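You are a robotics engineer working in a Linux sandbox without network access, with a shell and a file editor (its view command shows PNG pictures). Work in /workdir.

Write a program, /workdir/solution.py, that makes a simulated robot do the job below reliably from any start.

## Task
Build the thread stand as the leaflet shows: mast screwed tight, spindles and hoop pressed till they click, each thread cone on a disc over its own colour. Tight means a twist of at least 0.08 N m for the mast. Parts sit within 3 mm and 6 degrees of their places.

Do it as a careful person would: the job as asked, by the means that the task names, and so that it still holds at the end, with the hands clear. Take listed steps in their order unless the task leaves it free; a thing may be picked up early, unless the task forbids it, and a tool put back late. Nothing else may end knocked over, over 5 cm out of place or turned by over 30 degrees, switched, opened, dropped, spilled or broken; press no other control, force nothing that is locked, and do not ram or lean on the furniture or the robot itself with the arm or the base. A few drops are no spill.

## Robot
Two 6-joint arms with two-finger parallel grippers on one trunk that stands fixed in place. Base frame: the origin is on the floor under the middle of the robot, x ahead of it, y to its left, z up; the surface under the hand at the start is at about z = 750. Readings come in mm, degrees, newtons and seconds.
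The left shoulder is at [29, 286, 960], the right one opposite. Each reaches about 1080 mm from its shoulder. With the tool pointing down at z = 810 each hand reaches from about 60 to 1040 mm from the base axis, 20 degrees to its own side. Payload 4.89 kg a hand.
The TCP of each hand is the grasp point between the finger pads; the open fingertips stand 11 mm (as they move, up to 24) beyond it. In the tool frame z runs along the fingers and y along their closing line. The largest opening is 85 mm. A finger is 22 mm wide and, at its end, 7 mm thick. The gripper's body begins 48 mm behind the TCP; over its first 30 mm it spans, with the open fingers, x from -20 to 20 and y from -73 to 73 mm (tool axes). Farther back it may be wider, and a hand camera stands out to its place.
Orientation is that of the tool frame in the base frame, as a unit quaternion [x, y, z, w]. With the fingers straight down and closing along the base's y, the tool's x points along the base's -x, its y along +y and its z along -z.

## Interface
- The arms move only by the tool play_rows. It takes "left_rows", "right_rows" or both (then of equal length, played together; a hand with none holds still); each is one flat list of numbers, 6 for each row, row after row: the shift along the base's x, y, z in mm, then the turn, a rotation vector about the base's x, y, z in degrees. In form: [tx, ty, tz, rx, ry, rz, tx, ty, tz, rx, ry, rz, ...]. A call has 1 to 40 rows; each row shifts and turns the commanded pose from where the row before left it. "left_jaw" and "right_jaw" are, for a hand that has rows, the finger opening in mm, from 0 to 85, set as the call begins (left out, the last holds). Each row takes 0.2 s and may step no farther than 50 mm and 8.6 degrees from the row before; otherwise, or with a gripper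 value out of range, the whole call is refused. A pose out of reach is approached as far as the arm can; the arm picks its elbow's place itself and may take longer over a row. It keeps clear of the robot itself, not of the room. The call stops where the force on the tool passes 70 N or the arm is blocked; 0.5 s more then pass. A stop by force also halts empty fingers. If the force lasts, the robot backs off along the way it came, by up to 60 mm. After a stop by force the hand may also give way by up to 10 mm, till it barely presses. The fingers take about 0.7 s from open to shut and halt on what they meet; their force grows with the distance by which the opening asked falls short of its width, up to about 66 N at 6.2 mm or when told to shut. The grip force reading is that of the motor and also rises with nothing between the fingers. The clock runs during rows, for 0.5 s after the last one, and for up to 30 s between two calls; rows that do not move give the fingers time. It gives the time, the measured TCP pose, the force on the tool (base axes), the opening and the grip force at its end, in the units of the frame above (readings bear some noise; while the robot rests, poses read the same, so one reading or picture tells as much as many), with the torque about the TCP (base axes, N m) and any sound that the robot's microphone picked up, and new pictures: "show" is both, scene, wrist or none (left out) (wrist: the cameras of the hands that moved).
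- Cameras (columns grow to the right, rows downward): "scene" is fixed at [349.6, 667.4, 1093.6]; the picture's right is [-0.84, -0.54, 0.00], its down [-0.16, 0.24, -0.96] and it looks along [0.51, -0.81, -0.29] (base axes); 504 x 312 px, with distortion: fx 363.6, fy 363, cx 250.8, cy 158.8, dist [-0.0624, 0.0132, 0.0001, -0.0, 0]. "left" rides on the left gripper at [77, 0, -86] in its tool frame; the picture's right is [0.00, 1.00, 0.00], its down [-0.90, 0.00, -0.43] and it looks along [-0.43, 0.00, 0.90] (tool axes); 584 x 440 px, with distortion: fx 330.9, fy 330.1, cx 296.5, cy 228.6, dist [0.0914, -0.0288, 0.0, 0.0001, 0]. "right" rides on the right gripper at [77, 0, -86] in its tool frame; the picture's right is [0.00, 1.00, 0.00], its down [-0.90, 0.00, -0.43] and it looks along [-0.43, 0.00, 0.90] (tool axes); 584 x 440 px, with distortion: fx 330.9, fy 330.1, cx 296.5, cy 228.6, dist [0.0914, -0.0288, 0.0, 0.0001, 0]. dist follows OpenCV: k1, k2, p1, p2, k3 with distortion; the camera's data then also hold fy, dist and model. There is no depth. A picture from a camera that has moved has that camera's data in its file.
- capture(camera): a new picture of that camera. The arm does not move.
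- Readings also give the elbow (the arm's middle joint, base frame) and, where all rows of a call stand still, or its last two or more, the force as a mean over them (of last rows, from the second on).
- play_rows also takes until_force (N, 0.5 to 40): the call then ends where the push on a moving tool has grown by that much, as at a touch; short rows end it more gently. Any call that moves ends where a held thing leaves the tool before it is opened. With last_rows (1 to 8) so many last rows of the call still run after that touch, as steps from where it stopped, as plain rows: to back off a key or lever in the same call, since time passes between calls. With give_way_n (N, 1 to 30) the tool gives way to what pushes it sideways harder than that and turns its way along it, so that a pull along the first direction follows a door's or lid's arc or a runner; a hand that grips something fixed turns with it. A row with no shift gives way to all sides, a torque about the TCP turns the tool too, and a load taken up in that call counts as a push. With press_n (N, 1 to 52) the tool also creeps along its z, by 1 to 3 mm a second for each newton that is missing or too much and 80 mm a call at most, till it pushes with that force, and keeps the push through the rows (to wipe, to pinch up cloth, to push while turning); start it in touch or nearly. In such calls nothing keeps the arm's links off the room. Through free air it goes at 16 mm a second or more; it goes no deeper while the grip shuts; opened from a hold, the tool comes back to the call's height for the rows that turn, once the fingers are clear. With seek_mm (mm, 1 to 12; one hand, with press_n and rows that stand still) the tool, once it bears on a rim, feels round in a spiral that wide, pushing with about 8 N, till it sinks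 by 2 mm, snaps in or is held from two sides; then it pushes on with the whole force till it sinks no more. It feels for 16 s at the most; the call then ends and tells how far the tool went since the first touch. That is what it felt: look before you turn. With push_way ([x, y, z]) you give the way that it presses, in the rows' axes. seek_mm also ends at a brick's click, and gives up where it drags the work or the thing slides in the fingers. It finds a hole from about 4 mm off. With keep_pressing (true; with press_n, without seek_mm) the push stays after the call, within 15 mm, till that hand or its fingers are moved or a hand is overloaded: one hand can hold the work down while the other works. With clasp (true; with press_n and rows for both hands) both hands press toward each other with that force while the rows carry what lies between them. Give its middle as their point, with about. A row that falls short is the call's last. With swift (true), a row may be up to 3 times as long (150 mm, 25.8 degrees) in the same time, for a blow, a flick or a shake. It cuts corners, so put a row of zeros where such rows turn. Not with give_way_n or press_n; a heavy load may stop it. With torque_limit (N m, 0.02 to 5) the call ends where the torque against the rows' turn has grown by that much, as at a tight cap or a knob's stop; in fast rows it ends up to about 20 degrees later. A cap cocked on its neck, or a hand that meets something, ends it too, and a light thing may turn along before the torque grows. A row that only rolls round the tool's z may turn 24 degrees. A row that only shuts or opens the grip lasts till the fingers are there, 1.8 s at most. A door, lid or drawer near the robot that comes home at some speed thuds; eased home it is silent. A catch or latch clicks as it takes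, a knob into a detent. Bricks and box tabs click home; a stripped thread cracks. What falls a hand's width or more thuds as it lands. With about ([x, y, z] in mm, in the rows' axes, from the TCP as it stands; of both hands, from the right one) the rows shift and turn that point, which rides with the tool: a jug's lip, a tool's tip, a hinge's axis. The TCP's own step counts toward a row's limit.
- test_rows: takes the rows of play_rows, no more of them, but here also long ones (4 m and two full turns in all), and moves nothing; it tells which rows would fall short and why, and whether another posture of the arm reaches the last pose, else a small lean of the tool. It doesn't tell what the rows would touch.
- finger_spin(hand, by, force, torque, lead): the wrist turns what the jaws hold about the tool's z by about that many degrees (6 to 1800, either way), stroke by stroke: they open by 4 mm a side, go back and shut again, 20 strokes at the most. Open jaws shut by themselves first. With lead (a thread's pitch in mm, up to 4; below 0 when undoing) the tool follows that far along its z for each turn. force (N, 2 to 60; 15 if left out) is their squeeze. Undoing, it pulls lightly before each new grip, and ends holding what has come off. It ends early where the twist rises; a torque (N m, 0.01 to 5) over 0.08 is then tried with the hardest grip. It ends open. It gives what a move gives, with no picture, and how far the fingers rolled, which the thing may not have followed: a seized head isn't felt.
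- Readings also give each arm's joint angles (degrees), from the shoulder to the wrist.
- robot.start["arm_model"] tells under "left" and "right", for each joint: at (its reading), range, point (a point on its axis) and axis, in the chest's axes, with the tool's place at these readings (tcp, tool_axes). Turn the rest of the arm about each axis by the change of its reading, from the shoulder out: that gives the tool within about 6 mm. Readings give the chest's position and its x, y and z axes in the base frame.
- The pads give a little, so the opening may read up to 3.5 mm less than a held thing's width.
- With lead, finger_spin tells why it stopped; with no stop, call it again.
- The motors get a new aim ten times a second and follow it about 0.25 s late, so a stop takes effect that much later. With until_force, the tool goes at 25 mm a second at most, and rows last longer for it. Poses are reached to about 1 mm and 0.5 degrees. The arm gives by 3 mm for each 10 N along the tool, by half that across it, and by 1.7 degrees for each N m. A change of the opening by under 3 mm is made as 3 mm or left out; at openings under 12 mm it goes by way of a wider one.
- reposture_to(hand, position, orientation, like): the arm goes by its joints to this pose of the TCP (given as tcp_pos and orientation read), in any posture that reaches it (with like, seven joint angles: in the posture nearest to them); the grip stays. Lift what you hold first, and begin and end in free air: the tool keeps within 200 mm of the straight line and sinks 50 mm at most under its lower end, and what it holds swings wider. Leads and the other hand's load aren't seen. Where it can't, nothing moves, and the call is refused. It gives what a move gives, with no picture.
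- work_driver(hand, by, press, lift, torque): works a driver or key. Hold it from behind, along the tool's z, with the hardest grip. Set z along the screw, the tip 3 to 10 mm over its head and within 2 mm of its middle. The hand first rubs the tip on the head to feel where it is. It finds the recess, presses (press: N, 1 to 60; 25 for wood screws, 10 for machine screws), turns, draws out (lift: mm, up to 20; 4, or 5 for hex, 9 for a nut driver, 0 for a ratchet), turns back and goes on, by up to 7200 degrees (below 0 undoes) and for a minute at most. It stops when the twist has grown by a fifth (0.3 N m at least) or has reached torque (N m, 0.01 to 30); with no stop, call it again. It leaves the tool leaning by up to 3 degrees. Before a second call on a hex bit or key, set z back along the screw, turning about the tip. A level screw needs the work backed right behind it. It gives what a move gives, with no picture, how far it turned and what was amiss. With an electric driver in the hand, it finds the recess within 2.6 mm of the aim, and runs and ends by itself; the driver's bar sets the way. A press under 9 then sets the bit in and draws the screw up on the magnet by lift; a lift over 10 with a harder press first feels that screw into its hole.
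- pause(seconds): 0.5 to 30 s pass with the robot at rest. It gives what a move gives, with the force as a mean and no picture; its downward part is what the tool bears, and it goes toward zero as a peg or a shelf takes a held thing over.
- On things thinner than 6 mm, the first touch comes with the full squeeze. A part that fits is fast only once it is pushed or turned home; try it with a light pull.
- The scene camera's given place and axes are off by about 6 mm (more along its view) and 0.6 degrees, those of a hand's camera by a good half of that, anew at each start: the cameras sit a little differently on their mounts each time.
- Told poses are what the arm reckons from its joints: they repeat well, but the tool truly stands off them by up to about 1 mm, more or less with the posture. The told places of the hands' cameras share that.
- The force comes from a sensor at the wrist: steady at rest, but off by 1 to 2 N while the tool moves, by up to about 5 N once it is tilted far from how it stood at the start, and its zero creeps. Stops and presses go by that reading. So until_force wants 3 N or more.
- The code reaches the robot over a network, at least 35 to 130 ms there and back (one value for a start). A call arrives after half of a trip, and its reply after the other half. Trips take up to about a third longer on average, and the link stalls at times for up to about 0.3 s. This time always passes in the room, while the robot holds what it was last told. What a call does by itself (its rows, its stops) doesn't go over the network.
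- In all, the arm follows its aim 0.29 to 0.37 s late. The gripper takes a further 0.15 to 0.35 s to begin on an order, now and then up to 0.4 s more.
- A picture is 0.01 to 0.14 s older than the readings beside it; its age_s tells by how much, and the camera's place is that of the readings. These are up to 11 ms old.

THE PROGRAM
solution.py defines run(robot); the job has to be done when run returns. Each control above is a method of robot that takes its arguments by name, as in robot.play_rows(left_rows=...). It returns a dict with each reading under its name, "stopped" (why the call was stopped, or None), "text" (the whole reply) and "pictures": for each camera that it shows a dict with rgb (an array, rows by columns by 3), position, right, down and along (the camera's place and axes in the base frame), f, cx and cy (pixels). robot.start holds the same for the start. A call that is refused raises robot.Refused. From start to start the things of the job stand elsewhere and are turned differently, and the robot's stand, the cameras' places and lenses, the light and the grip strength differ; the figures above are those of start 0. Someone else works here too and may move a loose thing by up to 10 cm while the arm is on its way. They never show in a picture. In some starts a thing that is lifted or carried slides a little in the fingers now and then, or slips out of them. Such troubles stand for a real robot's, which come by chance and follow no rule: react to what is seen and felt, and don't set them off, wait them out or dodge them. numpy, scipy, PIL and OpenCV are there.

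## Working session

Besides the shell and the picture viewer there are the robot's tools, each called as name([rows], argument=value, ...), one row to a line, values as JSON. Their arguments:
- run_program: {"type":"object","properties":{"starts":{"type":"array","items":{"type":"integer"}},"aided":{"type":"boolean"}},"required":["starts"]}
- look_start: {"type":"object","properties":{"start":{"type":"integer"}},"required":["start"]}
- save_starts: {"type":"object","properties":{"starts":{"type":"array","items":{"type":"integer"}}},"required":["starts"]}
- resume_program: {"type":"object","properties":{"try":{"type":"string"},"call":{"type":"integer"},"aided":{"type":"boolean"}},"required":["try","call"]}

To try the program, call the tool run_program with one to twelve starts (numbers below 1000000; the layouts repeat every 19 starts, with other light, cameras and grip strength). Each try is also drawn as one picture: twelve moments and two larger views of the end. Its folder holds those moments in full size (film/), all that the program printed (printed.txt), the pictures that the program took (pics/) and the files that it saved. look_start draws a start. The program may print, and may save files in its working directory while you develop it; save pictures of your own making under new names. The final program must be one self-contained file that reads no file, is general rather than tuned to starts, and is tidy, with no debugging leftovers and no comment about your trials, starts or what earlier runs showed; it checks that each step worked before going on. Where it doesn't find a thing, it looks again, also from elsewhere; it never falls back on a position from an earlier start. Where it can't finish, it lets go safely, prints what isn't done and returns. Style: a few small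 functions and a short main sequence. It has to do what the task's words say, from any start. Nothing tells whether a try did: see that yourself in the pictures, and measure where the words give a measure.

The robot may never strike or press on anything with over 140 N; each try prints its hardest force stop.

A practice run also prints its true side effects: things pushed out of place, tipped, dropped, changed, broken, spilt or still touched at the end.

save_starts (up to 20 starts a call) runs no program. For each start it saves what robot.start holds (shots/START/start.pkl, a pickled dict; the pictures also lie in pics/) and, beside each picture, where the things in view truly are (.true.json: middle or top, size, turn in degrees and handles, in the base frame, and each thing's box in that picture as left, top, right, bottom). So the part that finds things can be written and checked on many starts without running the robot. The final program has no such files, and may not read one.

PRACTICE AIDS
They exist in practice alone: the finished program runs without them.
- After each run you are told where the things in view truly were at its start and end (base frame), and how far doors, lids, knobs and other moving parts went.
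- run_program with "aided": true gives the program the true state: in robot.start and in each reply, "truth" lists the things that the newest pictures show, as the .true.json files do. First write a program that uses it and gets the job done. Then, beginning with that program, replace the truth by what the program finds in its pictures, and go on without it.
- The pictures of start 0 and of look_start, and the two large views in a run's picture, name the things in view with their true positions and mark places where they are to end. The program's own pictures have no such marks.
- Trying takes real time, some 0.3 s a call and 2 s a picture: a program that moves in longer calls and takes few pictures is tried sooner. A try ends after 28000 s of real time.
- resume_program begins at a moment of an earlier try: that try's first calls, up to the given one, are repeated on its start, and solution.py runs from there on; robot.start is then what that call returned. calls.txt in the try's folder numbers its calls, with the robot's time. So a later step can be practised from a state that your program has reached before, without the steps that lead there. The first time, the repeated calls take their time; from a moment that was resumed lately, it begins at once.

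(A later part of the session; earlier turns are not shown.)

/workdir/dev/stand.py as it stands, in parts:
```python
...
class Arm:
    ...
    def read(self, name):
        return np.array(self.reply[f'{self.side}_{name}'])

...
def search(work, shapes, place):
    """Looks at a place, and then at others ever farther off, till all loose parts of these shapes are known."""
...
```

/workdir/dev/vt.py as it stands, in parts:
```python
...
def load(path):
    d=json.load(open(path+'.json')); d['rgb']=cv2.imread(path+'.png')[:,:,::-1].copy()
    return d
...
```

run_program(starts=[180,181,182,183,184,185,186,187,188,189], aided=true)

```text
start 180: the program ran to its end; ended at 948 s after 333 calls; force stops 0; side effects: none; picture: runs/037_start180/film.png
truly, at the start (base frame, mm): thread stand base middle [866.0, 20.0, 768.0], turned -91.0 degrees; cone disc middle [700.0, 318.0, 763.0], turned -90.0 degrees; purple thread cone middle [927.0, 250.0, 792.0], turned -90.0 degrees; cone disc middle [700.0, 250.0, 763.0], turned -90.0 degrees; yellow thread cone middle [855.0, 318.0, 792.0], turned -90.0 degrees; cone disc middle [700.0, 182.0, 763.0], turned -90.0 degrees; green thread cone middle [942.0, 184.0, 792.0], turned -99.0 degrees; cone disc middle [772.0, 318.0, 763.0], turned -90.0 degrees; cream thread cone middle [855.0, 182.0, 792.0], turned -90.0 degrees; cone disc middle [772.0, 250.0, 763.0], turned -90.0 degrees; red thread cone middle [919.0, 349.0, 792.0], turned 5.0 degrees; cone disc middle [772.0, 182.0, 763.0], turned -90.0 degrees; blue thread cone middle [836.0, 249.0, 792.0], turned -159.0 degrees; spindle middle [815.0, -150.0, 813.0], turned -90.0 degrees; spindle middle [815.0, -200.0, 813.0], turned -90.0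 degrees; spindle middle [815.0, -250.0, 813.0], turned -90.0 degrees
truly, at the end (base frame, mm): thread stand base middle [733.0, 15.0, 768.0], turned -86.0 degrees; cone disc middle [700.0, 318.0, 763.0], turned -90.0 degrees; purple thread cone middle [927.0, 250.0, 792.0], turned -90.0 degrees; cone disc middle [700.0, 250.0, 763.0], turned -90.0 degrees; yellow thread cone middle [855.0, 318.0, 792.0], turned -90.0 degrees; cone disc middle [700.0, 182.0, 763.0], turned -90.0 degrees; green thread cone middle [942.0, 184.0, 792.0], turned -99.0 degrees; cone disc middle [772.0, 318.0, 763.0], turned -90.0 degrees; cream thread cone middle [855.0, 182.0, 792.0], turned -90.0 degrees; cone disc middle [772.0, 250.0, 763.0], turned -90.0 degrees; red thread cone middle [919.0, 349.0, 792.0], turned 5.0 degrees; cone disc middle [772.0, 182.0, 763.0], turned -90.0 degrees; blue thread cone middle [836.0, 249.0, 792.0], turned -159.0 degrees; spindle middle [730.0, 78.0, 817.0], turned -177.0 degrees; spindle middle [786.0, 50.0, 817.0], turned -56.0 degrees; spindle middle [790.0, -14.0, 817.0], turned -64.0 degrees
t460 Trouble: the right hand did not get to its place: the held thing left the tool.
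t474 Trouble: the spindle slipped out of the fingers.
t496 Trouble: the spindle is not on its seat.
t939 The stand is built.

start 181: the program ran to its end; ended at 874 s after 298 calls; force stops 0; side effects: none; picture: runs/037_start181/film.png
truly, at the start (base frame, mm): thread stand base middle [878.0, 10.0, 768.0], turned -92.0 degrees; cone disc middle [686.0, 349.0, 763.0], turned 140.0 degrees; purple thread cone middle [927.0, 250.0, 792.0], turned -90.0 degrees; cone disc middle [700.0, 250.0, 763.0], turned -90.0 degrees; yellow thread cone middle [855.0, 318.0, 792.0], turned -90.0 degrees; cone disc middle [700.0, 182.0, 763.0], turned -90.0 degrees; green thread cone middle [927.0, 182.0, 792.0], turned -90.0 degrees; cone disc middle [772.0, 318.0, 763.0], turned -90.0 degrees; cream thread cone middle [855.0, 182.0, 792.0], turned -90.0 degrees; cone disc middle [772.0, 250.0, 763.0], turned -90.0 degrees; red thread cone middle [946.0, 342.0, 792.0], turned 5.0 degrees; cone disc middle [772.0, 182.0, 763.0], turned -90.0 degrees; blue thread cone middle [855.0, 250.0, 792.0], turned -90.0 degrees; spindle middle [798.0, -149.0, 813.0], turned -89.0 degrees; spindle middle [799.0, -199.0, 813.0], turned -89.0 degrees; spindle middle [800.0, -249.0, 813.0], turned -89.0 degrees
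truly, at the end (base frame, mm): thread stand base middle [740.0, 5.0, 768.0], turned -87.0 degrees; cone disc middle [686.0, 349.0, 763.0], turned 140.0 degrees; purple thread cone middle [927.0, 250.0, 792.0], turned -90.0 degrees; cone disc middle [700.0, 250.0, 763.0], turned -90.0 degrees; yellow thread cone middle [855.0, 318.0, 792.0], turned -90.0 degrees; cone disc middle [700.0, 182.0, 763.0], turned -90.0 degrees; green thread cone middle [927.0, 182.0, 792.0], turned -90.0 degrees; cone disc middle [772.0, 318.0, 763.0], turned -90.0 degrees; cream thread cone middle [855.0, 182.0, 792.0], turned -90.0 degrees; cone disc middle [772.0, 250.0, 763.0], turned -90.0 degrees; red thread cone middle [946.0, 342.0, 792.0], turned 5.0 degrees; cone disc middle [772.0, 182.0, 763.0], turned -90.0 degrees; blue thread cone middle [855.0, 250.0, 792.0], turned -90.0 degrees; spindle middle [736.0, 68.0, 817.0], turned -86.0 degrees; spindle middle [683.0, 34.0, 817.0], turned -115.0 degrees; spindle middle [742.0, -60.0, 817.0], turned 22.0 degrees
t533 Trouble: the spindle slipped out of the fingers.
t652 Trouble: the spindle slipped out of the fingers.
t864 The stand is built.

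start 182: the program ran to its end; ended at 1703 s after 553 calls; force stops 0; side effects: spindle0 on the floor; picture: runs/037_start182/film.png
truly, at the start (base frame, mm): thread stand base middle [770.0, 20.0, 768.0], turned -88.0 degrees; cone disc middle [600.0, 332.0, 763.0], turned -90.0 degrees; purple thread cone middle [827.0, 264.0, 792.0], turned -90.0 degrees; cone disc middle [600.0, 264.0, 763.0], turned -90.0 degrees; yellow thread cone middle [755.0, 332.0, 792.0], turned -90.0 degrees; cone disc middle [601.0, 196.0, 763.0], turned -90.0 degrees; green thread cone middle [825.0, 186.0, 792.0], turned 7.0 degrees; cone disc middle [669.0, 350.0, 763.0], turned 96.0 degrees; cream thread cone middle [756.0, 196.0, 792.0], turned -90.0 degrees; cone disc middle [672.0, 264.0, 763.0], turned -90.0 degrees; red thread cone middle [827.0, 332.0, 792.0], turned -90.0 degrees; cone disc middle [698.0, 201.0, 763.0], turned 169.0 degrees; blue thread cone middle [738.0, 266.0, 792.0], turned 136.0 degrees; spindle middle [731.0, -147.0, 813.0], turned -91.0 degrees; spindle middle [730.0, -197.0, 813.0], turned -91.0 degrees; spindle middle [729.0, -247.0, 813.0], turned -91.0 degrees
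truly, at the end (base frame, mm): thread stand base middle [733.0, 18.0, 768.0], turned -86.0 degrees; cone disc middle [600.0, 332.0, 763.0], turned -90.0 degrees; purple thread cone middle [827.0, 264.0, 792.0], turned -90.0 degrees; cone disc middle [600.0, 264.0, 763.0], turned -90.0 degrees; yellow thread cone middle [755.0, 332.0, 792.0], turned -90.0 degrees; cone disc middle [601.0, 196.0, 763.0], turned -90.0 degrees; green thread cone middle [825.0, 186.0, 792.0], turned 7.0 degrees; cone disc middle [669.0, 350.0, 763.0], turned 96.0 degrees; cream thread cone middle [756.0, 196.0, 792.0], turned -90.0 degrees; cone disc middle [672.0, 264.0, 763.0], turned -90.0 degrees; red thread cone middle [827.0, 332.0, 792.0], turned -90.0 degrees; cone disc middle [698.0, 201.0, 763.0], turned 169.0 degrees; blue thread cone middle [738.0, 266.0, 792.0], turned 136.0 degrees; spindle middle [462.0, 92.0, 7.0], turned 160.0 degrees; spindle middle [729.0, -197.0, 813.0], turned -91.0 degrees; spindle middle [728.0, -247.0, 813.0], turned -91.0 degrees
t423 Trouble: the spindle slipped out of the fingers.
^^^^
  File "/workdir/dev/harness.py", line 31, in play_rows
    return play(**kw)
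  File "/workdir/dev/harness.py", line 40, in call
    if r['clock']>CONF.get('limit',3000): raise RuntimeError('cut off')
                                          ^^^^^^^^^^^^^^^^^^^^^^^^^^^^^
RuntimeError: cut off

start 183: the program ran to its end; ended at 1703 s after 549 calls; force stops 0; side effects: none; picture: runs/037_start183/film.png
truly, at the start (base frame, mm): thread stand base middle [631.0, 12.0, 768.0], turned -81.0 degrees; cone disc middle [555.0, 362.0, 763.0], turned -7.0 degrees; purple thread cone middle [774.0, 263.0, 792.0], turned -91.0 degrees; cone disc middle [547.0, 269.0, 763.0], turned -91.0 degrees; yellow thread cone middle [704.0, 333.0, 792.0], turned -91.0 degrees; cone disc middle [545.0, 201.0, 763.0], turned -91.0 degrees; green thread cone middle [802.0, 190.0, 792.0], turned 9.0 degrees; cone disc middle [621.0, 335.0, 763.0], turned -91.0 degrees; cream thread cone middle [700.0, 197.0, 792.0], turned -91.0 degrees; cone disc middle [619.0, 267.0, 763.0], turned -91.0 degrees; red thread cone middle [776.0, 331.0, 792.0], turned -91.0 degrees; cone disc middle [617.0, 199.0, 763.0], turned -91.0 degrees; blue thread cone middle [702.0, 265.0, 792.0], turned -91.0 degrees; spindle middle [665.0, -150.0, 813.0], turned -90.0 degrees; spindle middle [665.0, -200.0, 813.0], turned -90.0 degrees; spindle middle [665.0, -250.0, 813.0], turned -90.0 degrees
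truly, at the end (base frame, mm): thread stand base middle [631.0, 12.0, 768.0], turned -81.0 degrees; cone disc middle [555.0, 362.0, 763.0], turned -7.0 degrees; purple thread cone middle [774.0, 263.0, 792.0], turned -91.0 degrees; cone disc middle [547.0, 269.0, 763.0], turned -91.0 degrees; yellow thread cone middle [704.0, 333.0, 792.0], turned -91.0 degrees; cone disc middle [545.0, 201.0, 763.0], turned -91.0 degrees; green thread cone middle [802.0, 190.0, 792.0], turned 9.0 degrees; cone disc middle [621.0, 335.0, 763.0], turned -91.0 degrees; cream thread cone middle [700.0, 197.0, 792.0], turned -91.0 degrees; cone disc middle [619.0, 267.0, 763.0], turned -91.0 degrees; red thread cone middle [776.0, 331.0, 792.0], turned -91.0 degrees; cone disc middle [617.0, 199.0, 763.0], turned -91.0 degrees; blue thread cone middle [702.0, 265.0, 792.0], turned -91.0 degrees; spindle middle [620.0, 76.0, 817.0], turned -171.0 degrees; spindle middle [665.0, -200.0, 813.0], turned -90.0 degrees; spindle middle [665.0, -250.0, 813.0], turned -90.0 degrees
t468 Trouble: the spindle slipped out of the fingers.
^^^^
  File "/workdir/dev/harness.py", line 31, in play_rows
    return play(**kw)
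  File "/workdir/dev/harness.py", line 40, in call
    if r['clock']>CONF.get('limit',3000): raise RuntimeError('cut off')
                                          ^^^^^^^^^^^^^^^^^^^^^^^^^^^^^
RuntimeError: cut off

start 184: the program ran to its end; ended at 870 s after 302 calls; force stops 1, the hardest at 70 N; side effects: none; picture: runs/037_start184/film.png
truly, at the start (base frame, mm): thread stand base middle [835.0, -102.0, 768.0], turned -91.0 degrees; cone disc middle [644.0, 207.0, 763.0], turned -173.0 degrees; purple thread cone middle [877.0, 150.0, 792.0], turned -90.0 degrees; cone disc middle [650.0, 150.0, 763.0], turned -90.0 degrees; yellow thread cone middle [782.0, 275.0, 789.0], turned -109.0 degrees; cone disc middle [650.0, 82.0, 763.0], turned -90.0 degrees; green thread cone middle [877.0, 82.0, 792.0], turned -90.0 degrees; cone disc middle [722.0, 218.0, 763.0], turned -90.0 degrees; cream thread cone middle [805.0, 82.0, 792.0], turned -90.0 degrees; cone disc middle [722.0, 150.0, 763.0], turned -90.0 degrees; red thread cone middle [877.0, 218.0, 792.0], turned -90.0 degrees; cone disc middle [722.0, 82.0, 763.0], turned -90.0 degrees; blue thread cone middle [805.0, 150.0, 792.0], turned -90.0 degrees; spindle middle [765.0, -250.0, 813.0], turned -90.0 degrees; spindle middle [765.0, -300.0, 813.0], turned -90.0 degrees; spindle middle [765.0, -350.0, 813.0], turned -90.0 degrees
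truly, at the end (base frame, mm): thread stand base middle [673.0, -94.0, 768.0], turned -94.0 degrees; cone disc middle [644.0, 207.0, 763.0], turned -173.0 degrees; purple thread cone middle [877.0, 150.0, 792.0], turned -90.0 degrees; cone disc middle [650.0, 150.0, 763.0], turned -90.0 degrees; yellow thread cone middle [782.0, 275.0, 789.0], turned -109.0 degrees; cone disc middle [650.0, 82.0, 763.0], turned -90.0 degrees; green thread cone middle [877.0, 82.0, 792.0], turned -90.0 degrees; cone disc middle [722.0, 218.0, 763.0], turned -90.0 degrees; cream thread cone middle [805.0, 82.0, 792.0], turned -90.0 degrees; cone disc middle [722.0, 150.0, 763.0], turned -90.0 degrees; red thread cone middle [877.0, 218.0, 792.0], turned -90.0 degrees; cone disc middle [722.0, 82.0, 763.0], turned -90.0 degrees; blue thread cone middle [805.0, 150.0, 792.0], turned -90.0 degrees; spindle middle [677.0, -30.0, 817.0], turned -20.0 degrees; spindle middle [731.0, -65.0, 817.0], turned -154.0 degrees; spindle middle [727.0, -129.0, 817.0], turned 2.0 degrees
t432 Trouble: the spindle slipped out of the fingers.
t510 Trouble: the spindle slipped out of the fingers.
t861 The stand is built.

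start 185: the program ran to its end; ended at 1709 s after 523 calls; force stops 0; side effects: none; picture: runs/037_start185/film.png
truly, at the start (base frame, mm): thread stand base middle [887.0, -83.0, 768.0], turned -97.0 degrees; cone disc middle [705.0, 237.0, 763.0], turned 153.0 degrees; purple thread cone middle [927.0, 150.0, 792.0], turned -90.0 degrees; cone disc middle [700.0, 150.0, 763.0], turned -90.0 degrees; yellow thread cone middle [855.0, 218.0, 792.0], turned -90.0 degrees; cone disc middle [700.0, 82.0, 763.0], turned -90.0 degrees; green thread cone middle [927.0, 82.0, 792.0], turned -90.0 degrees; cone disc middle [772.0, 218.0, 763.0], turned -90.0 degrees; cream thread cone middle [855.0, 82.0, 792.0], turned -90.0 degrees; cone disc middle [772.0, 150.0, 763.0], turned -90.0 degrees; red thread cone middle [923.0, 247.0, 792.0], turned 58.0 degrees; cone disc middle [772.0, 82.0, 763.0], turned -90.0 degrees; blue thread cone middle [855.0, 150.0, 792.0], turned -90.0 degrees; spindle middle [806.0, -248.0, 813.0], turned -87.0 degrees; spindle middle [808.0, -298.0, 813.0], turned -87.0 degrees; spindle middle [811.0, -348.0, 813.0], turned -87.0 degrees
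truly, at the end (base frame, mm): thread stand base middle [688.0, -77.0, 768.0], turned -92.0 degrees; cone disc middle [705.0, 237.0, 763.0], turned 153.0 degrees; purple thread cone middle [927.0, 150.0, 792.0], turned -90.0 degrees; cone disc middle [700.0, 150.0, 763.0], turned -90.0 degrees; yellow thread cone middle [855.0, 218.0, 792.0], turned -90.0 degrees; cone disc middle [700.0, 82.0, 763.0], turned -90.0 degrees; green thread cone middle [927.0, 82.0, 792.0], turned -90.0 degrees; cone disc middle [772.0, 218.0, 763.0], turned -90.0 degrees; cream thread cone middle [855.0, 82.0, 792.0], turned -90.0 degrees; cone disc middle [772.0, 150.0, 763.0], turned -90.0 degrees; red thread cone middle [923.0, 247.0, 792.0], turned 58.0 degrees; cone disc middle [772.0, 82.0, 763.0], turned -90.0 degrees; blue thread cone middle [855.0, 150.0, 792.0], turned -90.0 degrees; spindle middle [690.0, -13.0, 817.0], turned -91.0 degrees; spindle middle [744.0, -47.0, 817.0], turned -171.0 degrees; spindle middle [720.0, -61.0, 775.0], turned -154.0 degrees
t366 Trouble: the fingers did not get hold of the mast.
t654 Trouble: the spindle slipped out of the fingers.
t668 Trouble: the spindle is not on its seat.
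t772 Trouble: the spindle had to be slid out.
t919 Trouble: the spindle had to be slid out.
t1073 Trouble: the spindle had to be slid out.
t1183 Trouble: the spindle had to be slid out.
t1432 Trouble: the spindle slipped out of the fingers.
t1446 Trouble: the spindle is not on its seat.
^^^^
  File "/workdir/dev/harness.py", line 31, in play_rows
    return play(**kw)
  File "/workdir/dev/harness.py", line 40, in call
    if r['clock']>CONF.get('limit',3000): raise RuntimeError('cut off')
                                          ^^^^^^^^^^^^^^^^^^^^^^^^^^^^^
RuntimeError: cut off

start 186: the program ran to its end; ended at 1703 s after 468 calls; force stops 0; side effects: none; picture: runs/037_start186/film.png
truly, at the start (base frame, mm): thread stand base middle [773.0, 76.0, 768.0], turned 1.0 degrees; cone disc middle [711.0, 364.0, 763.0], turned 103.0 degrees; purple thread cone middle [927.0, 301.0, 792.0], turned -91.0 degrees; cone disc middle [700.0, 306.0, 763.0], turned -91.0 degrees; yellow thread cone middle [857.0, 370.0, 792.0], turned -91.0 degrees; cone disc middle [699.0, 238.0, 763.0], turned -91.0 degrees; green thread cone middle [926.0, 233.0, 792.0], turned -91.0 degrees; cone disc middle [774.0, 372.0, 763.0], turned -91.0 degrees; cream thread cone middle [854.0, 234.0, 792.0], turned -91.0 degrees; cone disc middle [772.0, 304.0, 763.0], turned -91.0 degrees; red thread cone middle [929.0, 369.0, 792.0], turned -91.0 degrees; cone disc middle [771.0, 236.0, 763.0], turned -91.0 degrees; blue thread cone middle [855.0, 302.0, 792.0], turned -91.0 degrees; spindle middle [815.0, -100.0, 813.0], turned -90.0 degrees; spindle middle [815.0, -150.0, 813.0], turned -90.0 degrees; spindle middle [815.0, -200.0, 813.0], turned -90.0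 degrees
truly, at the end (base frame, mm): thread stand base middle [692.0, 74.0, 768.0], turned 3.0 degrees; cone disc middle [711.0, 364.0, 763.0], turned 103.0 degrees; purple thread cone middle [927.0, 301.0, 792.0], turned -91.0 degrees; cone disc middle [700.0, 306.0, 763.0], turned -91.0 degrees; yellow thread cone middle [857.0, 370.0, 792.0], turned -91.0 degrees; cone disc middle [696.0, 255.0, 763.0], turned -90.0 degrees; green thread cone middle [926.0, 233.0, 792.0], turned -91.0 degrees; cone disc middle [774.0, 372.0, 763.0], turned -91.0 degrees; cream thread cone middle [854.0, 234.0, 792.0], turned -91.0 degrees; cone disc middle [772.0, 304.0, 763.0], turned -91.0 degrees; red thread cone middle [929.0, 369.0, 792.0], turned -91.0 degrees; cone disc middle [771.0, 236.0, 763.0], turned -91.0 degrees; blue thread cone middle [855.0, 302.0, 792.0], turned -91.0 degrees; spindle middle [721.0, 132.0, 817.0], turned 64.0 degrees; spindle middle [672.0, 111.0, 771.0], turned -18.0 degrees; spindle middle [870.0, -150.0, 813.0], turned -90.0 degrees
t214 Trouble: the mast slipped out of the fingers.
t519 Trouble: the spindle slipped out of the fingers.
t556 Trouble: the spindle is not where it was.
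t662 Trouble: the spindle had to be slid out.
t773 Trouble: the spindle had to be slid out.
t897 Trouble: the spindle had to be slid out.
t1011 Trouble: the spindle had to be slid out.
t1103 Trouble: the left hand did not get to its place: stopped in row 2 (left hand): the force on the tool changed by as much as was asked; the commanded pose now lies on the row's line, as far along as the tool got.
t1214 Trouble: the spindle had to be slid out.
t1464 Trouble: the spindle had to be slid out.
t1577 Trouble: the spindle had to be slid out.
^^^^
  File "/workdir/dev/harness.py", line 31, in play_rows
    return play(**kw)
  File "/workdir/dev/harness.py", line 40, in call
    if r['clock']>CONF.get('limit',3000): raise RuntimeError('cut off')
                                          ^^^^^^^^^^^^^^^^^^^^^^^^^^^^^
RuntimeError: cut off

start 187: the program ran to its end; ended at 1703 s after 559 calls; force stops 0; side effects: none; picture: runs/037_start187/film.png
truly, at the start (base frame, mm): thread stand base middle [879.0, 15.0, 768.0], turned -94.0 degrees; cone disc middle [700.0, 318.0, 763.0], turned -90.0 degrees; purple thread cone middle [927.0, 250.0, 792.0], turned -90.0 degrees; cone disc middle [700.0, 250.0, 763.0], turned -90.0 degrees; yellow thread cone middle [855.0, 318.0, 792.0], turned -90.0 degrees; cone disc middle [700.0, 182.0, 763.0], turned -90.0 degrees; green thread cone middle [935.0, 163.0, 792.0], turned 77.0 degrees; cone disc middle [772.0, 318.0, 763.0], turned -90.0 degrees; cream thread cone middle [855.0, 182.0, 792.0], turned -90.0 degrees; cone disc middle [786.0, 248.0, 763.0], turned -124.0 degrees; red thread cone middle [927.0, 318.0, 792.0], turned -90.0 degrees; cone disc middle [762.0, 174.0, 763.0], turned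 -88.0 degrees; blue thread cone middle [856.0, 239.0, 792.0], turned -91.0 degrees; spindle middle [805.0, -153.0, 813.0], turned -90.0 degrees; spindle middle [805.0, -203.0, 813.0], turned -90.0 degrees; spindle middle [805.0, -253.0, 813.0], turned -90.0 degrees
truly, at the end (base frame, mm): thread stand base middle [739.0, 9.0, 768.0], turned -87.0 degrees; cone disc middle [700.0, 318.0, 763.0], turned -90.0 degrees; purple thread cone middle [927.0, 250.0, 792.0], turned -90.0 degrees; cone disc middle [700.0, 250.0, 763.0], turned -90.0 degrees; yellow thread cone middle [855.0, 318.0, 792.0], turned -90.0 degrees; cone disc middle [700.0, 182.0, 763.0], turned -90.0 degrees; green thread cone middle [935.0, 163.0, 792.0], turned 77.0 degrees; cone disc middle [772.0, 318.0, 763.0], turned -90.0 degrees; cream thread cone middle [815.0, 196.0, 792.0], turned -90.0 degrees; cone disc middle [786.0, 248.0, 763.0], turned -124.0 degrees; red thread cone middle [927.0, 318.0, 792.0], turned -90.0 degrees; cone disc middle [762.0, 174.0, 763.0], turned -88.0 degrees; blue thread cone middle [856.0, 239.0, 792.0], turned -91.0 degrees; spindle middle [736.0, 73.0, 817.0], turned -96.0 degrees; spindle middle [683.0, 38.0, 817.0], turned -26.0 degrees; spindle middle [805.0, -253.0, 813.0], turned -90.0 degrees
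t576 Trouble: the spindle slipped out of the fingers.
^^^^
  File "/workdir/dev/harness.py", line 31, in play_rows
    return play(**kw)
  File "/workdir/dev/harness.py", line 40, in call
    if r['clock']>CONF.get('limit',3000): raise RuntimeError('cut off')
                                          ^^^^^^^^^^^^^^^^^^^^^^^^^^^^^
RuntimeError: cut off

start 188: the program ran to its end; ended at 1701 s after 564 calls; force stops 0; side effects: none; picture: runs/037_start188/film.png
truly, at the start (base frame, mm): thread stand base middle [772.0, -83.0, 768.0], turned -89.0 degrees; cone disc middle [602.0, 224.0, 763.0], turned -91.0 degrees; purple thread cone middle [827.0, 151.0, 792.0], turned -91.0 degrees; cone disc middle [600.0, 156.0, 763.0], turned -91.0 degrees; yellow thread cone middle [757.0, 220.0, 792.0], turned -91.0 degrees; cone disc middle [599.0, 88.0, 763.0], turned -91.0 degrees; green thread cone middle [826.0, 83.0, 792.0], turned -91.0 degrees; cone disc middle [683.0, 215.0, 763.0], turned 3.0 degrees; cream thread cone middle [754.0, 85.0, 792.0], turned -91.0 degrees; cone disc middle [672.0, 155.0, 763.0], turned -91.0 degrees; red thread cone middle [858.0, 217.0, 792.0], turned 52.0 degrees; cone disc middle [664.0, 78.0, 763.0], turned 44.0 degrees; blue thread cone middle [755.0, 152.0, 792.0], turned -91.0 degrees; spindle middle [712.0, -243.0, 813.0], turned -88.0 degrees; spindle middle [714.0, -293.0, 813.0], turned -88.0 degrees; spindle middle [717.0, -343.0, 813.0], turned -88.0 degrees
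truly, at the end (base frame, mm): thread stand base middle [686.0, -80.0, 768.0], turned -94.0 degrees; cone disc middle [602.0, 224.0, 763.0], turned -91.0 degrees; purple thread cone middle [827.0, 151.0, 792.0], turned -91.0 degrees; cone disc middle [600.0, 156.0, 763.0], turned -91.0 degrees; yellow thread cone middle [757.0, 220.0, 792.0], turned -91.0 degrees; cone disc middle [599.0, 88.0, 763.0], turned -91.0 degrees; green thread cone middle [826.0, 83.0, 792.0], turned -91.0 degrees; cone disc middle [683.0, 215.0, 763.0], turned 3.0 degrees; cream thread cone middle [754.0, 85.0, 792.0], turned -91.0 degrees; cone disc middle [672.0, 155.0, 763.0], turned -91.0 degrees; red thread cone middle [858.0, 217.0, 792.0], turned 52.0 degrees; cone disc middle [664.0, 78.0, 763.0], turned 44.0 degrees; blue thread cone middle [755.0, 152.0, 792.0], turned -91.0 degrees; spindle middle [690.0, -17.0, 817.0], turned -91.0 degrees; spindle middle [787.0, -166.0, 757.0], turned 129.0 degrees; spindle middle [717.0, -342.0, 813.0], turned -88.0 degrees
t507 Trouble: the spindle slipped out of the fingers.
^^^^
  File "/workdir/dev/harness.py", line 31, in play_rows
    return play(**kw)
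  File "/workdir/dev/harness.py", line 40, in call
    if r['clock']>CONF.get('limit',3000): raise RuntimeError('cut off')
                                          ^^^^^^^^^^^^^^^^^^^^^^^^^^^^^
RuntimeError: cut off

start 189: the program ran to its end; ended at 1489 s after 488 calls; force stops 1, the hardest at 70 N; side effects: none; picture: runs/037_start189/film.png
truly, at the start (base frame, mm): thread stand base middle [818.0, 71.0, 768.0], turned -92.0 degrees; cone disc middle [628.0, 404.0, 762.0], turned 127.0 degrees; purple thread cone middle [877.0, 300.0, 792.0], turned -90.0 degrees; cone disc middle [650.0, 300.0, 763.0], turned -90.0 degrees; yellow thread cone middle [805.0, 368.0, 792.0], turned -90.0 degrees; cone disc middle [650.0, 232.0, 763.0], turned -90.0 degrees; green thread cone middle [908.0, 213.0, 792.0], turned 0.0 degrees; cone disc middle [711.0, 394.0, 763.0], turned 65.0 degrees; cream thread cone middle [805.0, 232.0, 792.0], turned -90.0 degrees; cone disc middle [722.0, 300.0, 763.0], turned -90.0 degrees; red thread cone middle [894.0, 389.0, 792.0], turned -138.0 degrees; cone disc middle [722.0, 232.0, 763.0], turned -90.0 degrees; blue thread cone middle [783.0, 300.0, 792.0], turned -24.0 degrees; spindle middle [793.0, -102.0, 813.0], turned -91.0 degrees; spindle middle [792.0, -152.0, 813.0], turned -91.0 degrees; spindle middle [791.0, -202.0, 813.0], turned -91.0 degrees
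truly, at the end (base frame, mm): thread stand base middle [697.0, 66.0, 768.0], turned -87.0 degrees; cone disc middle [628.0, 404.0, 762.0], turned 127.0 degrees; purple thread cone middle [877.0, 300.0, 792.0], turned -90.0 degrees; cone disc middle [650.0, 300.0, 763.0], turned -90.0 degrees; yellow thread cone middle [805.0, 368.0, 792.0], turned -90.0 degrees; cone disc middle [650.0, 232.0, 763.0], turned -90.0 degrees; green thread cone middle [908.0, 213.0, 792.0], turned 0.0 degrees; cone disc middle [711.0, 394.0, 763.0], turned 65.0 degrees; cream thread cone middle [805.0, 232.0, 792.0], turned -90.0 degrees; cone disc middle [722.0, 300.0, 763.0], turned -90.0 degrees; red thread cone middle [894.0, 389.0, 792.0], turned -138.0 degrees; cone disc middle [722.0, 232.0, 763.0], turned -90.0 degrees; blue thread cone middle [783.0, 300.0, 792.0], turned -24.0 degrees; spindle middle [693.0, 130.0, 817.0], turned -137.0 degrees; spindle middle [640.0, 95.0, 817.0], turned 152.0 degrees; spindle middle [644.0, 31.0, 817.0], turned 16.0 degrees
t427 Trouble: the spindle slipped out of the fingers.
t567 Trouble: the spindle has slid in the fingers.
t866 Trouble: the spindle slipped out of the fingers.
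t888 Trouble: the spindle is not on its seat.
t998 Trouble: the spindle had to be slid out.
t1117 Trouble: the spindle had to be slid out.
t1235 Trouble: the spindle had to be slid out.
t1479 The stand is built.
```

```bash
cd /workdir; dev/keep 037; cat > tmp/s4.py <<'E'
import glob,json,re,sys
for r in sys.argv[1:]:
    d='/workdir/runs/'+r; L=open(d+'/log.txt').read().split('\n')
    for i,l in enumerate(L):
        if 'PRINT' in l and 'slipped' in l:
            k=max(j for j in range(i) if L[j].startswith('  #')); n=int(L[k].split()[0][1:]); seen=None
            for f in sorted(glob.glob(d+'/c[0-9]*.json'),key=lambda f:int(f.split('/c')[-1][:-5])):
                m=int(f.split('/c')[-1][:-5])
                if n<m<n+200 and not seen:
                    T=[t for t in json.load(open(f))['truth'] if t['name'] in('spindle','mast') and t['tilt']>3]
                    if T: seen=(m,[(t['centre'],t['tilt'],t['yaw']) for t in T])
            print(r,'inj' if any('INJECT' in x for x in L[i-5:i]) else 'NAT',n,re.search(r'\[.*?\] h\S+',L[k])[0],seen)
E
python3 tmp/s4.py $(cd runs; ls -d 037*)
```

```text
3.3G	/workdir/keep
037_start180 inj 136 [788.1  48.6 955.3] h4 None
037_start181 inj 161 [683.2  33.4 994.7] h-70 (218, [([749.0, -146.0, 764.0], 94, -163.0)])
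037_start181 inj 213 [ 773.4 -195.3  925.0] h34 (218, [([749.0, -146.0, 764.0], 94, -163.0)])
037_start182 inj 109 [705.0 -87.1 954.8] h-50 (114, [([462.0, 92.0, 7.0], 93, 160.0)])
037_start183 inj 128 [701.0 -48.0 895.3] h-28 None
037_start184 inj 109 [761.4 -76.3 954.7] h-46 None
037_start184 inj 148 [ 701.9 -192.1  894.5] h34 None
037_start185 inj 196 [630.7 -40.3 954.7] h13 None
037_start185 inj 428 [ 745.6 -115.4  962.3] h2 (432, [([720.0, -61.0, 775.0], 99, -154.0)])
037_start186 NAT 83 [ 749.3   11.2 1026.3] h5 None
037_start186 inj 149 [647.1  66.0 954.5] h-20 None
037_start187 inj 173 [ 831.7 -120.6  894.8] h20 None
037_start188 inj 145 [ 728.3 -188.9  895.0] h-32 (149, [([787.0, -166.0, 757.0], 93, 129.0)])
037_start189 inj 109 [743.9 -69.7 955.1] h-43 (114, [([755.0, -5.0, 768.0], 90, -124.0)])
037_start189 inj 289 [645.6  31.5 954.3] h-10 (294, [([652.0, 67.0, 771.0], 93, -125.0)])
```

```bash
cd /workdir; ls; wc -l src/*.py; cat dev/conf.json; cat src/a_head.py src/b_parts.py
```

```text
dev
keep
log.txt
old
pics
runs
shots
solution.py
src
start0
tmp
   77 src/a_head.py
  142 src/b_parts.py
  139 src/c_see.py
  231 src/d_find.py
  189 src/e_arm.py
  643 src/f_job.py
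 1421 total
{"shapes":["mast","spindle"],"drop":{"spindle":[2,5]},"late":0.25,"limit":1700,"seed":5}
"""Builds the thread stand: mast, six spindles, six discs, six cones by colour, hoop.

Lengths are mm, angles degrees, forces N. Every part is a turned shape that is found by laying its
outline on the edges in the hand cameras' pictures. A pose is a pair (position, rotation).
"""
import copy
import functools
import itertools

import cv2
import numpy as np
from scipy.optimize import least_squares
from scipy.spatial.transform import Rotation as Rot

UP = np.array([0., 0., 1.])
TABLE, TRAY = 750., 758.
PLAY = 16
FAINT = .2


class Trouble(Exception):
    """A step did not work."""


def unit(v):
    return v / np.maximum(np.linalg.norm(v, axis=-1, keepdims=True), 1e-9)


def grid(*ranges):
    return np.stack(np.meshgrid(*ranges, indexing='ij'), -1).reshape(-1, len(ranges)).astype(float)


def turn(vector):
    return Rot.from_rotvec(vector, degrees=True)


def spin(heading):
    return turn(np.multiply.outer(heading, UP))


def level(heading):
    return spin(heading).apply([1, 0, 0])


def bearing(way):
    return np.degrees(np.arctan2(way[1], way[0]))


def swing(axis):
    """The shortest turn that takes the vertical to an axis."""
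    return Rot.from_quat([-axis[1], axis[0], 0, 1.000001 + axis[2]])


def lean(axis):
    return np.degrees(np.arccos(np.clip(axis[..., 2], -1, 1)))


def directions(leans, step):
    """Axes all round, about step degrees apart, at each of these leans."""
    return np.vstack([spin(np.linspace(0, 360, int(360 * np.sin(np.radians(a)) / step) + 1, endpoint=False))
                      .apply(turn([0, a, 0]).apply(UP)) for a in leans])


def pointing(heading, tilt=0.):
    """The fingers down, tilted forward, and then turned to a heading."""
    return spin(heading) * turn(np.multiply.outer(180. - tilt, [0, 1, 0]))


def heading_of(tool):
    q = (tool * pointing(0).inv()).as_quat(canonical=True)
    return np.degrees(2 * np.arctan2(q[..., 2], q[..., 3]))


def inverse(pose):
    return -pose[1].inv().apply(pose[0]), pose[1].inv()


# ---------------------------------------------------------------- the parts

def circle(centre, radius, count):
    """Points on a level circle, and its tangents there."""
    angles = np.arange(count) * 360 / count
    return centre + radius * level(angles), level(angles + 90)


class Shape:
    """A turned part, given by the (height, radius) corners of its profile from foot to top.

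    rings are further circles that show on it; marks are edges that repeat every period degrees.
    It is gripped from its top at the height grip, from its side at one of the heights waists, and lift takes it
    clear of its holder even if it slides. On the stand its foot begins to engage entry above its seat and rests,
    before it is screwed, pressed or let slide, rest above it. It stands on one of floors, and counts as seen
    from a likeness of match on. leanings are the axes at which it is sought when it does not stand upright.
    """

    def __init__(self, name, profile, rings=(), marks=(), period=10, grip=0, waists=(), lift=44, entry=0, rest=0,
                 floors=(TRAY, TABLE), match=.5, leanings=None):
        self.name, self.profile, self.period = name, np.array(profile, np.float32), period
        self.grip, self.waists, self.lift, self.entry, self.rest = grip, waists, lift, entry, rest
        self.floors, self.match, self.leanings = floors, match, leanings
        self.height, self.radius = float(profile[-1][0]), float(max(r for _, r in [*profile, *rings]))
        self.width = 2 * np.interp(grip, *self.profile.T)
        self.marks = [np.vstack(arrays) for arrays in zip(*marks, (np.zeros((0, 3)),) * 2)]
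        edges = []
        for z, r in [*profile, *rings]:
            count = int(np.clip(r, 16, 48))
            edges += [(z, r, (k + .5) * 2 * np.pi / count, 0, 0) for k in range(count)]
        for (z0, r0), (z1, r1) in zip(profile, profile[1:]):
            count = int((z1 - z0) / 4)
            edges += [(z0 + (z1 - z0) * t, r0 + (r1 - r0) * t, 0, side, (r1 - r0) / (z1 - z0))
                      for t in (np.arange(count) + .5) / max(count, 1) for side in (-1, 1)]
        self.edges = np.array(edges, np.float32)
        low, ring = self.edges[:, 0] < self.height / 2, self.edges[:, 3] == 0
        self.ends, self.shaft = (low & ring, ~low & ring), ~low & ~ring
        self.tip = ~ring & (self.edges[:, 0] > self.height - 11)
        walls = [(z, np.interp(z, *self.profile.T)) for z in np.arange(self.height - 10, 0, -10)]
        self.cloud = np.vstack([circle(z * UP, r, int(np.clip(r * .7, 6, 40)))[0] for z, r in [*profile, *rings, *walls]])

    def outline(self, foot, axis, eye, pick=slice(None)):
        """Edge points and tangents as seen from eye, and which are in sight, for many poses at once."""
        z, r, angle, side, slope = self.edges[pick].T
        foot, axis = np.float32(foot), np.float32(axis)
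        to_eye = np.float32(eye) - foot
        high = (to_eye * axis).sum(-1, keepdims=True)
        far = np.linalg.norm(to_eye - high * axis, axis=-1, keepdims=True)
        u = unit(to_eye - high * axis)
        frame = np.stack([u, np.cross(axis, u), axis], -2)
        graze = (r + slope * (high - z)) / np.maximum(far, 1e-3)
        angle = angle + side * np.arccos(np.clip(graze, -1, 1))
        cos, sin, ring = np.cos(angle), np.sin(angle), 1 - side * side
        points = np.stack([r * cos, r * sin, z + 0 * cos], -1)
        tangents = np.stack([slope * cos - ring * sin, slope * sin + ring * cos, side * side + 0 * cos], -1)
        seen = (ring > 0) | (np.abs(graze) < 1)
        ray = unit(np.stack([far, 0 * far, high], -1) - points)
        for step in (1.5, 5, 12, 25, 50):
            x, y, h = np.moveaxis(points + step * ray, -1, 0)
            seen &= np.hypot(x, y) > np.interp(h, *self.profile.T, left=0, right=0) - .2
        return foot[..., None, :] + points @ frame, tangents @ frame, seen


PLATE = 14.5
SOCKETS = 64 * level(60. * np.arange(6))
PATCHES = [circle(69 * way + PLATE * UP, 26, 40) for way in unit(SOCKETS)]
SPOKES = [(np.outer(np.arange(18, 60, 4), level(a)) + side * level(a + 90) + 4.2 * UP, np.tile(level(a), (11, 1)))
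          for a in (0, 120, 240) for side in (-1.8, 1.8)]

BASE = Shape('base', [(0, 100), (PLATE, 100), (PLATE + .1, 12), (28, 12)], marks=PATCHES, period=60, grip=28, match=.3)
MAST = Shape('mast', [(0, 7.8), (170, 7.8), (170.1, 4), (179.5, 4), (181, 2.7)],
             grip=126, waists=(80, 55, 30), lift=100, entry=8, rest=8, floors=(TRAY, TABLE, TABLE + PLATE), match=.33,
             leanings=directions((3, 6), 3))
SPINDLE = Shape('spindle', [(0, 4), (10.9, 4), (11, 9), (14.3, 9), (14.4, 3.9), (97.5, 3.9), (102, 2)],
                grip=76, waists=(34, 46, 28), entry=11, rest=6, floors=(TRAY + 4,), match=.25, leanings=directions((7, 14, 21), 6))
DISC = Shape('disc', [(0, 21), (10, 21)], [(10, 4.8)], grip=6, entry=87, rest=28, match=.55,
             leanings=directions((0, 15, 30, 50), 15))
CONE = Shape('cone', [(0, 21), (6, 21), (6.1, 17.7), (58, 16.8), (61, 10), (69, 10)], [(69, 4.7)],
             grip=52, waists=(18,), entry=77, match=.42, leanings=directions((20, 35, 50, 65, 80, 93), 14))
HOOP = Shape('hoop', [(0, 12), (25, 12)], [(4.2, 62.2), (4.2, 65.4)], marks=SPOKES, period=120,
             grip=20, entry=12, rest=1.5, match=.45, leanings=directions((7, 14), 6))
RODS = MAST, SPINDLE


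class Part:
    """A shape at a pose, which is that of the middle of its foot. A cone has its patch's number as colour."""

    def __init__(self, shape, foot, rotation=Rot.identity(), colour=None):
        self.shape, self.foot, self.rotation, self.colour = shape, np.array(foot, float), rotation, colour
        self.pose, self.axis = (self.foot, rotation), rotation.apply(UP)
        self.middle = self.foot + self.axis * shape.height / 2

    def points(self, local):
        return self.foot + self.rotation.apply(local)

    def carried(self, pose):
        """The part, given in the axes of that pose, in the outer axes."""
        return Part(self.shape, pose[0] + pose[1].apply(self.foot), pose[1] * self.rotation, self.colour)

    def moved(self, change):
        """Shifted by change[:3] and turned about its middle by change[3:]."""
        foot = self.middle + change[:3] + turn(change[3:]).apply(self.foot - self.middle)
        return Part(self.shape, foot, turn(change[3:]) * self.rotation, self.colour)

    def raised(self, height):
        return self.moved(np.r_[height * UP, 0, 0, 0])

    def turned(self, angle):
        return self.moved(np.r_[0, 0, 0, angle * self.axis])

    def marks(self):
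        points, tangents = self.shape.marks
        return self.points(points), self.rotation.apply(tangents), np.ones(len(points), bool)

    def outline(self, eye):
        return [np.concatenate(pair) for pair in zip(self.shape.outline(self.foot, self.axis, eye), self.marks())]

    def cloud(self):
        return self.points(self.shape.cloud)


def hand_boxes(opening):
    """The gripper as boxes in the tool frame, each as (lowest corner, highest corner), fingers first."""
    y, tip = opening / 2, fingertip(opening)
    finger = [((-11, y, tip - 12), (11, y + 9, tip)), ((-11, y, tip - 38), (11, y + 14, tip - 12)),
              ((-19, y + 3, tip - 58), (19, y + 31, tip - 38)), ((-19, y + 3, -62), (19, 48 + y * .6, tip - 58))]
    fingers = [box for a, b in finger for box in ((a, b), ((a[0], -b[1], a[2]), (b[0], -a[1], b[2])))]
    body = [((-20, -61 - y * .28, -100), (20, 61 + y * .28, -48)), ((-38, -27, -190), (38, 27, -78)),
            ((-27, -38, -190), (27, 38, -78)), ((-54, -18, -118), (-30, 18, -81)), ((38, -14, -112), (97, 14, -80))]
    return np.array(fingers + body, float)


def lattice(boxes, count=2):
    """Points throughout boxes; with a count of 2 their corners."""
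    return np.vstack([grid(*np.linspace(*box, count).T) for box in boxes])


def fingertip(opening):
    """How far the fingertips stand beyond the TCP."""
    return np.sqrt(57 ** 2 - (opening / 2 - 5) ** 2) - 32.5
```

```bash
cd /workdir; cat src/c_see.py
```

```text
# ---------------------------------------------------------------- seeing

class View:
    """A hand camera's picture, with its edge directions and with the fingers masked out."""

    def __init__(self, picture, pose, opening, mount):
        self.picture, self.pose = picture, pose
        self.lens = np.array([[picture['f'], 0, picture['cx']], [0, picture['fy'], picture['cy']], [0, 0, 1]])
        raw = np.dstack([picture['rgb'], np.full(picture['rgb'].shape[:2], 255, np.uint8)])
        raw = cv2.undistort(raw, self.lens, np.array(picture['dist']))
        self.image = cv2.GaussianBlur(np.float32(raw[..., :3]), (0, 0), .7)
        self.image *= 120 / np.percentile(self.image, 70)
        self.free = np.float32(cv2.erode(raw[..., 3], np.ones((5, 5))) > 250)
        self.remount(mount)
        for box in hand_boxes(opening)[:8]:
            self.hide(pose[0] + pose[1].apply(lattice([box])))
        gx, gy = (cv2.Sobel(self.image, -1, k, 1 - k) / 8 for k in (1, 0))
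        power = (gx * gx + gy * gy).sum(2)
        noise = 3 * np.median(power) + 2
        grain = np.dstack([(gy * gy - gx * gx).sum(2), -2 * (gx * gy).sum(2)]) / (power + noise)[..., None]
        self.fine, self.coarse = (cv2.GaussianBlur(np.float32(grain), (0, 0), blur) for blur in (.5, 1.6))

    def remount(self, mount):
        """Corrects the camera's told place by a shift and a turn in its own axes."""
        axes = Rot.from_matrix([self.picture[k] for k in ('right', 'down', 'along')])
        self.eye = self.picture['position'] + axes.inv().apply(mount[:3])
        self.matrix = (self.lens @ (turn(mount[3:]) * axes).as_matrix()).T

    def riding(self):
        """The same view in the axes of the tool."""
        view = copy.copy(self)
        view.eye, view.matrix = self.pose[1].inv().apply(self.eye - self.pose[0]), self.pose[1].as_matrix().T @ self.matrix
        return view

    def project(self, points):
        q = (points - self.eye.astype(points.dtype)) @ self.matrix.astype(points.dtype)
        return q[..., :2] / np.maximum(q[..., 2:], 5)

    def sample(self, image, uv):
        count, depth = uv.size // 2, image.shape[2:]
        values = cv2.remap(image, np.resize(np.float32(uv), (count // 256 + 1, 256, 2)), None, cv2.INTER_LINEAR)
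        return values.reshape(-1, *depth)[:count].reshape(uv.shape[:-1] + depth)

    def hide(self, points):
        hull = cv2.convexHull(np.int32(np.round(self.project(points))))
        cv2.fillConvexPoly(self.free, hull, 0)
        cv2.polylines(self.free, [hull], True, 0, 4)

    def without(self, parts):
        """The same view with these parts masked out."""
        view = copy.copy(self)
        view.free = self.free.copy()
        for part in parts:
            view.hide(part.cloud())
        return view

    def signs(self, colour):
        """Where the picture has about this colour or, with none given, where it has edges."""
        if colour is None:
            return np.float32(cv2.blur(np.linalg.norm(self.fine, axis=2), (9, 9)) > .3)
        return cv2.dilate(np.float32(np.linalg.norm(tint(self.image) - tint(colour), axis=2) < .16), np.ones((5, 5)))


def tint(colour):
    """A colour without its brightness."""
    return unit(np.asarray(colour) + 10.)


def colour_at(points, views):
    """The median colour over the last but one axis of points and over the views that show them."""
    colours = [np.where(view.sample(view.free, uv)[..., None] > .9, view.sample(view.image, uv), np.nan)
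               for view in views for uv in [view.project(points)]]
    return np.ma.median(np.ma.masked_invalid(np.concatenate(colours, -2)), -2).filled(255)


def likeness(outline, views, sharpness='fine'):
    """How well the pictures' edges run along outline(eye): 1 at best, about 0 by chance."""
    total = weight = 0
    for view in views:
        points, tangents, seen = outline(view.eye)
        uv = view.project(points)
        du, dv = np.moveaxis(view.project(points + tangents) - uv, -1, 0)
        grain, free = view.sample(getattr(view, sharpness), uv), view.sample(view.free, uv)
        length = np.hypot(du, dv) + 1e-6
        total += (seen * free * (grain[..., 0] * (du * du - dv * dv) + grain[..., 1] * 2 * du * dv) / length).sum(-1)
        weight += (seen * (.15 + .85 * free) * length).sum(-1)
    return total / (weight + 1e-6)


def nearest_edges(view, points, tangents, seen, reach):
    """For each outline point the edge pixel across it, the direction across and a weight."""
    uv = view.project(points)
    along = unit(view.project(points + tangents) - uv)
    across = along[:, ::-1] * [1, -1]
    steps = np.arange(-reach - 1, reach + 1.01, .5)
    line = uv[:, None] + steps[:, None] * across[:, None]
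    profile = sum(view.sample(view.image, line + k * along[:, None]) for k in (-1.2, 0, 1.2)) / 3
    slope = np.linalg.norm(profile[:, 2:] - profile[:, :-2], axis=2)
    before, here, after = slope[:, :-2], slope[:, 1:-1], slope[:, 2:]
    peak = (here >= before) & (here >= after)
    best = np.arange(len(uv)), np.argmax(here * peak * np.exp(-(steps[2:-2] / reach) ** 2), 1)
    a, b, c = before[best], here[best], after[best]
    offset = steps[2:-2][best[1]] + .25 * np.clip((a - c) / np.minimum(a - 2 * b + c, -1e-6), -1, 1)
    weight = seen * view.sample(view.free, uv) * peak[best] * np.clip((b - 1.5) / 5, 0, 1)
    return uv + offset[:, None] * across, across, weight


def fit_edges(outline, views, ways, reaches):
    """The change, made up of the rows of ways, that lays outline(change, view) on the pictures' edges."""
    x = np.zeros(len(ways))
    for reach in reaches:
        edges = [nearest_edges(view, *outline(x @ ways, view), reach) for view in views]

        def misses(x):
            points = [outline(x @ ways, view)[0] for view in views]
            return np.concatenate([((view.project(p) - uv) * across).sum(1) * weight
                                   for view, p, (uv, across, weight) in zip(views, points, edges)] + [x])

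        def slopes(x):
            here = misses(x)
            return np.transpose([(misses(x + step) - here) / .05 for step in np.eye(len(x)) * .05])

        x = least_squares(misses, x, slopes, loss='soft_l1', f_scale=reach / 8, max_nfev=4).x
    return x @ ways


def freedom(*spreads):
    """Ways to move: how far a part is expected to shift along and turn about x, y and z."""
    return np.diag(spreads)[np.flatnonzero(spreads)]


def refine(part, views, ways, reaches=(4, 2.5, 1.5)):
    return part.moved(fit_edges(lambda change, view: part.moved(change).outline(view.eye), views, ways, reaches))


def is_seen(part, views, match=FAINT):
    return likeness(part.outline, views) > match
```

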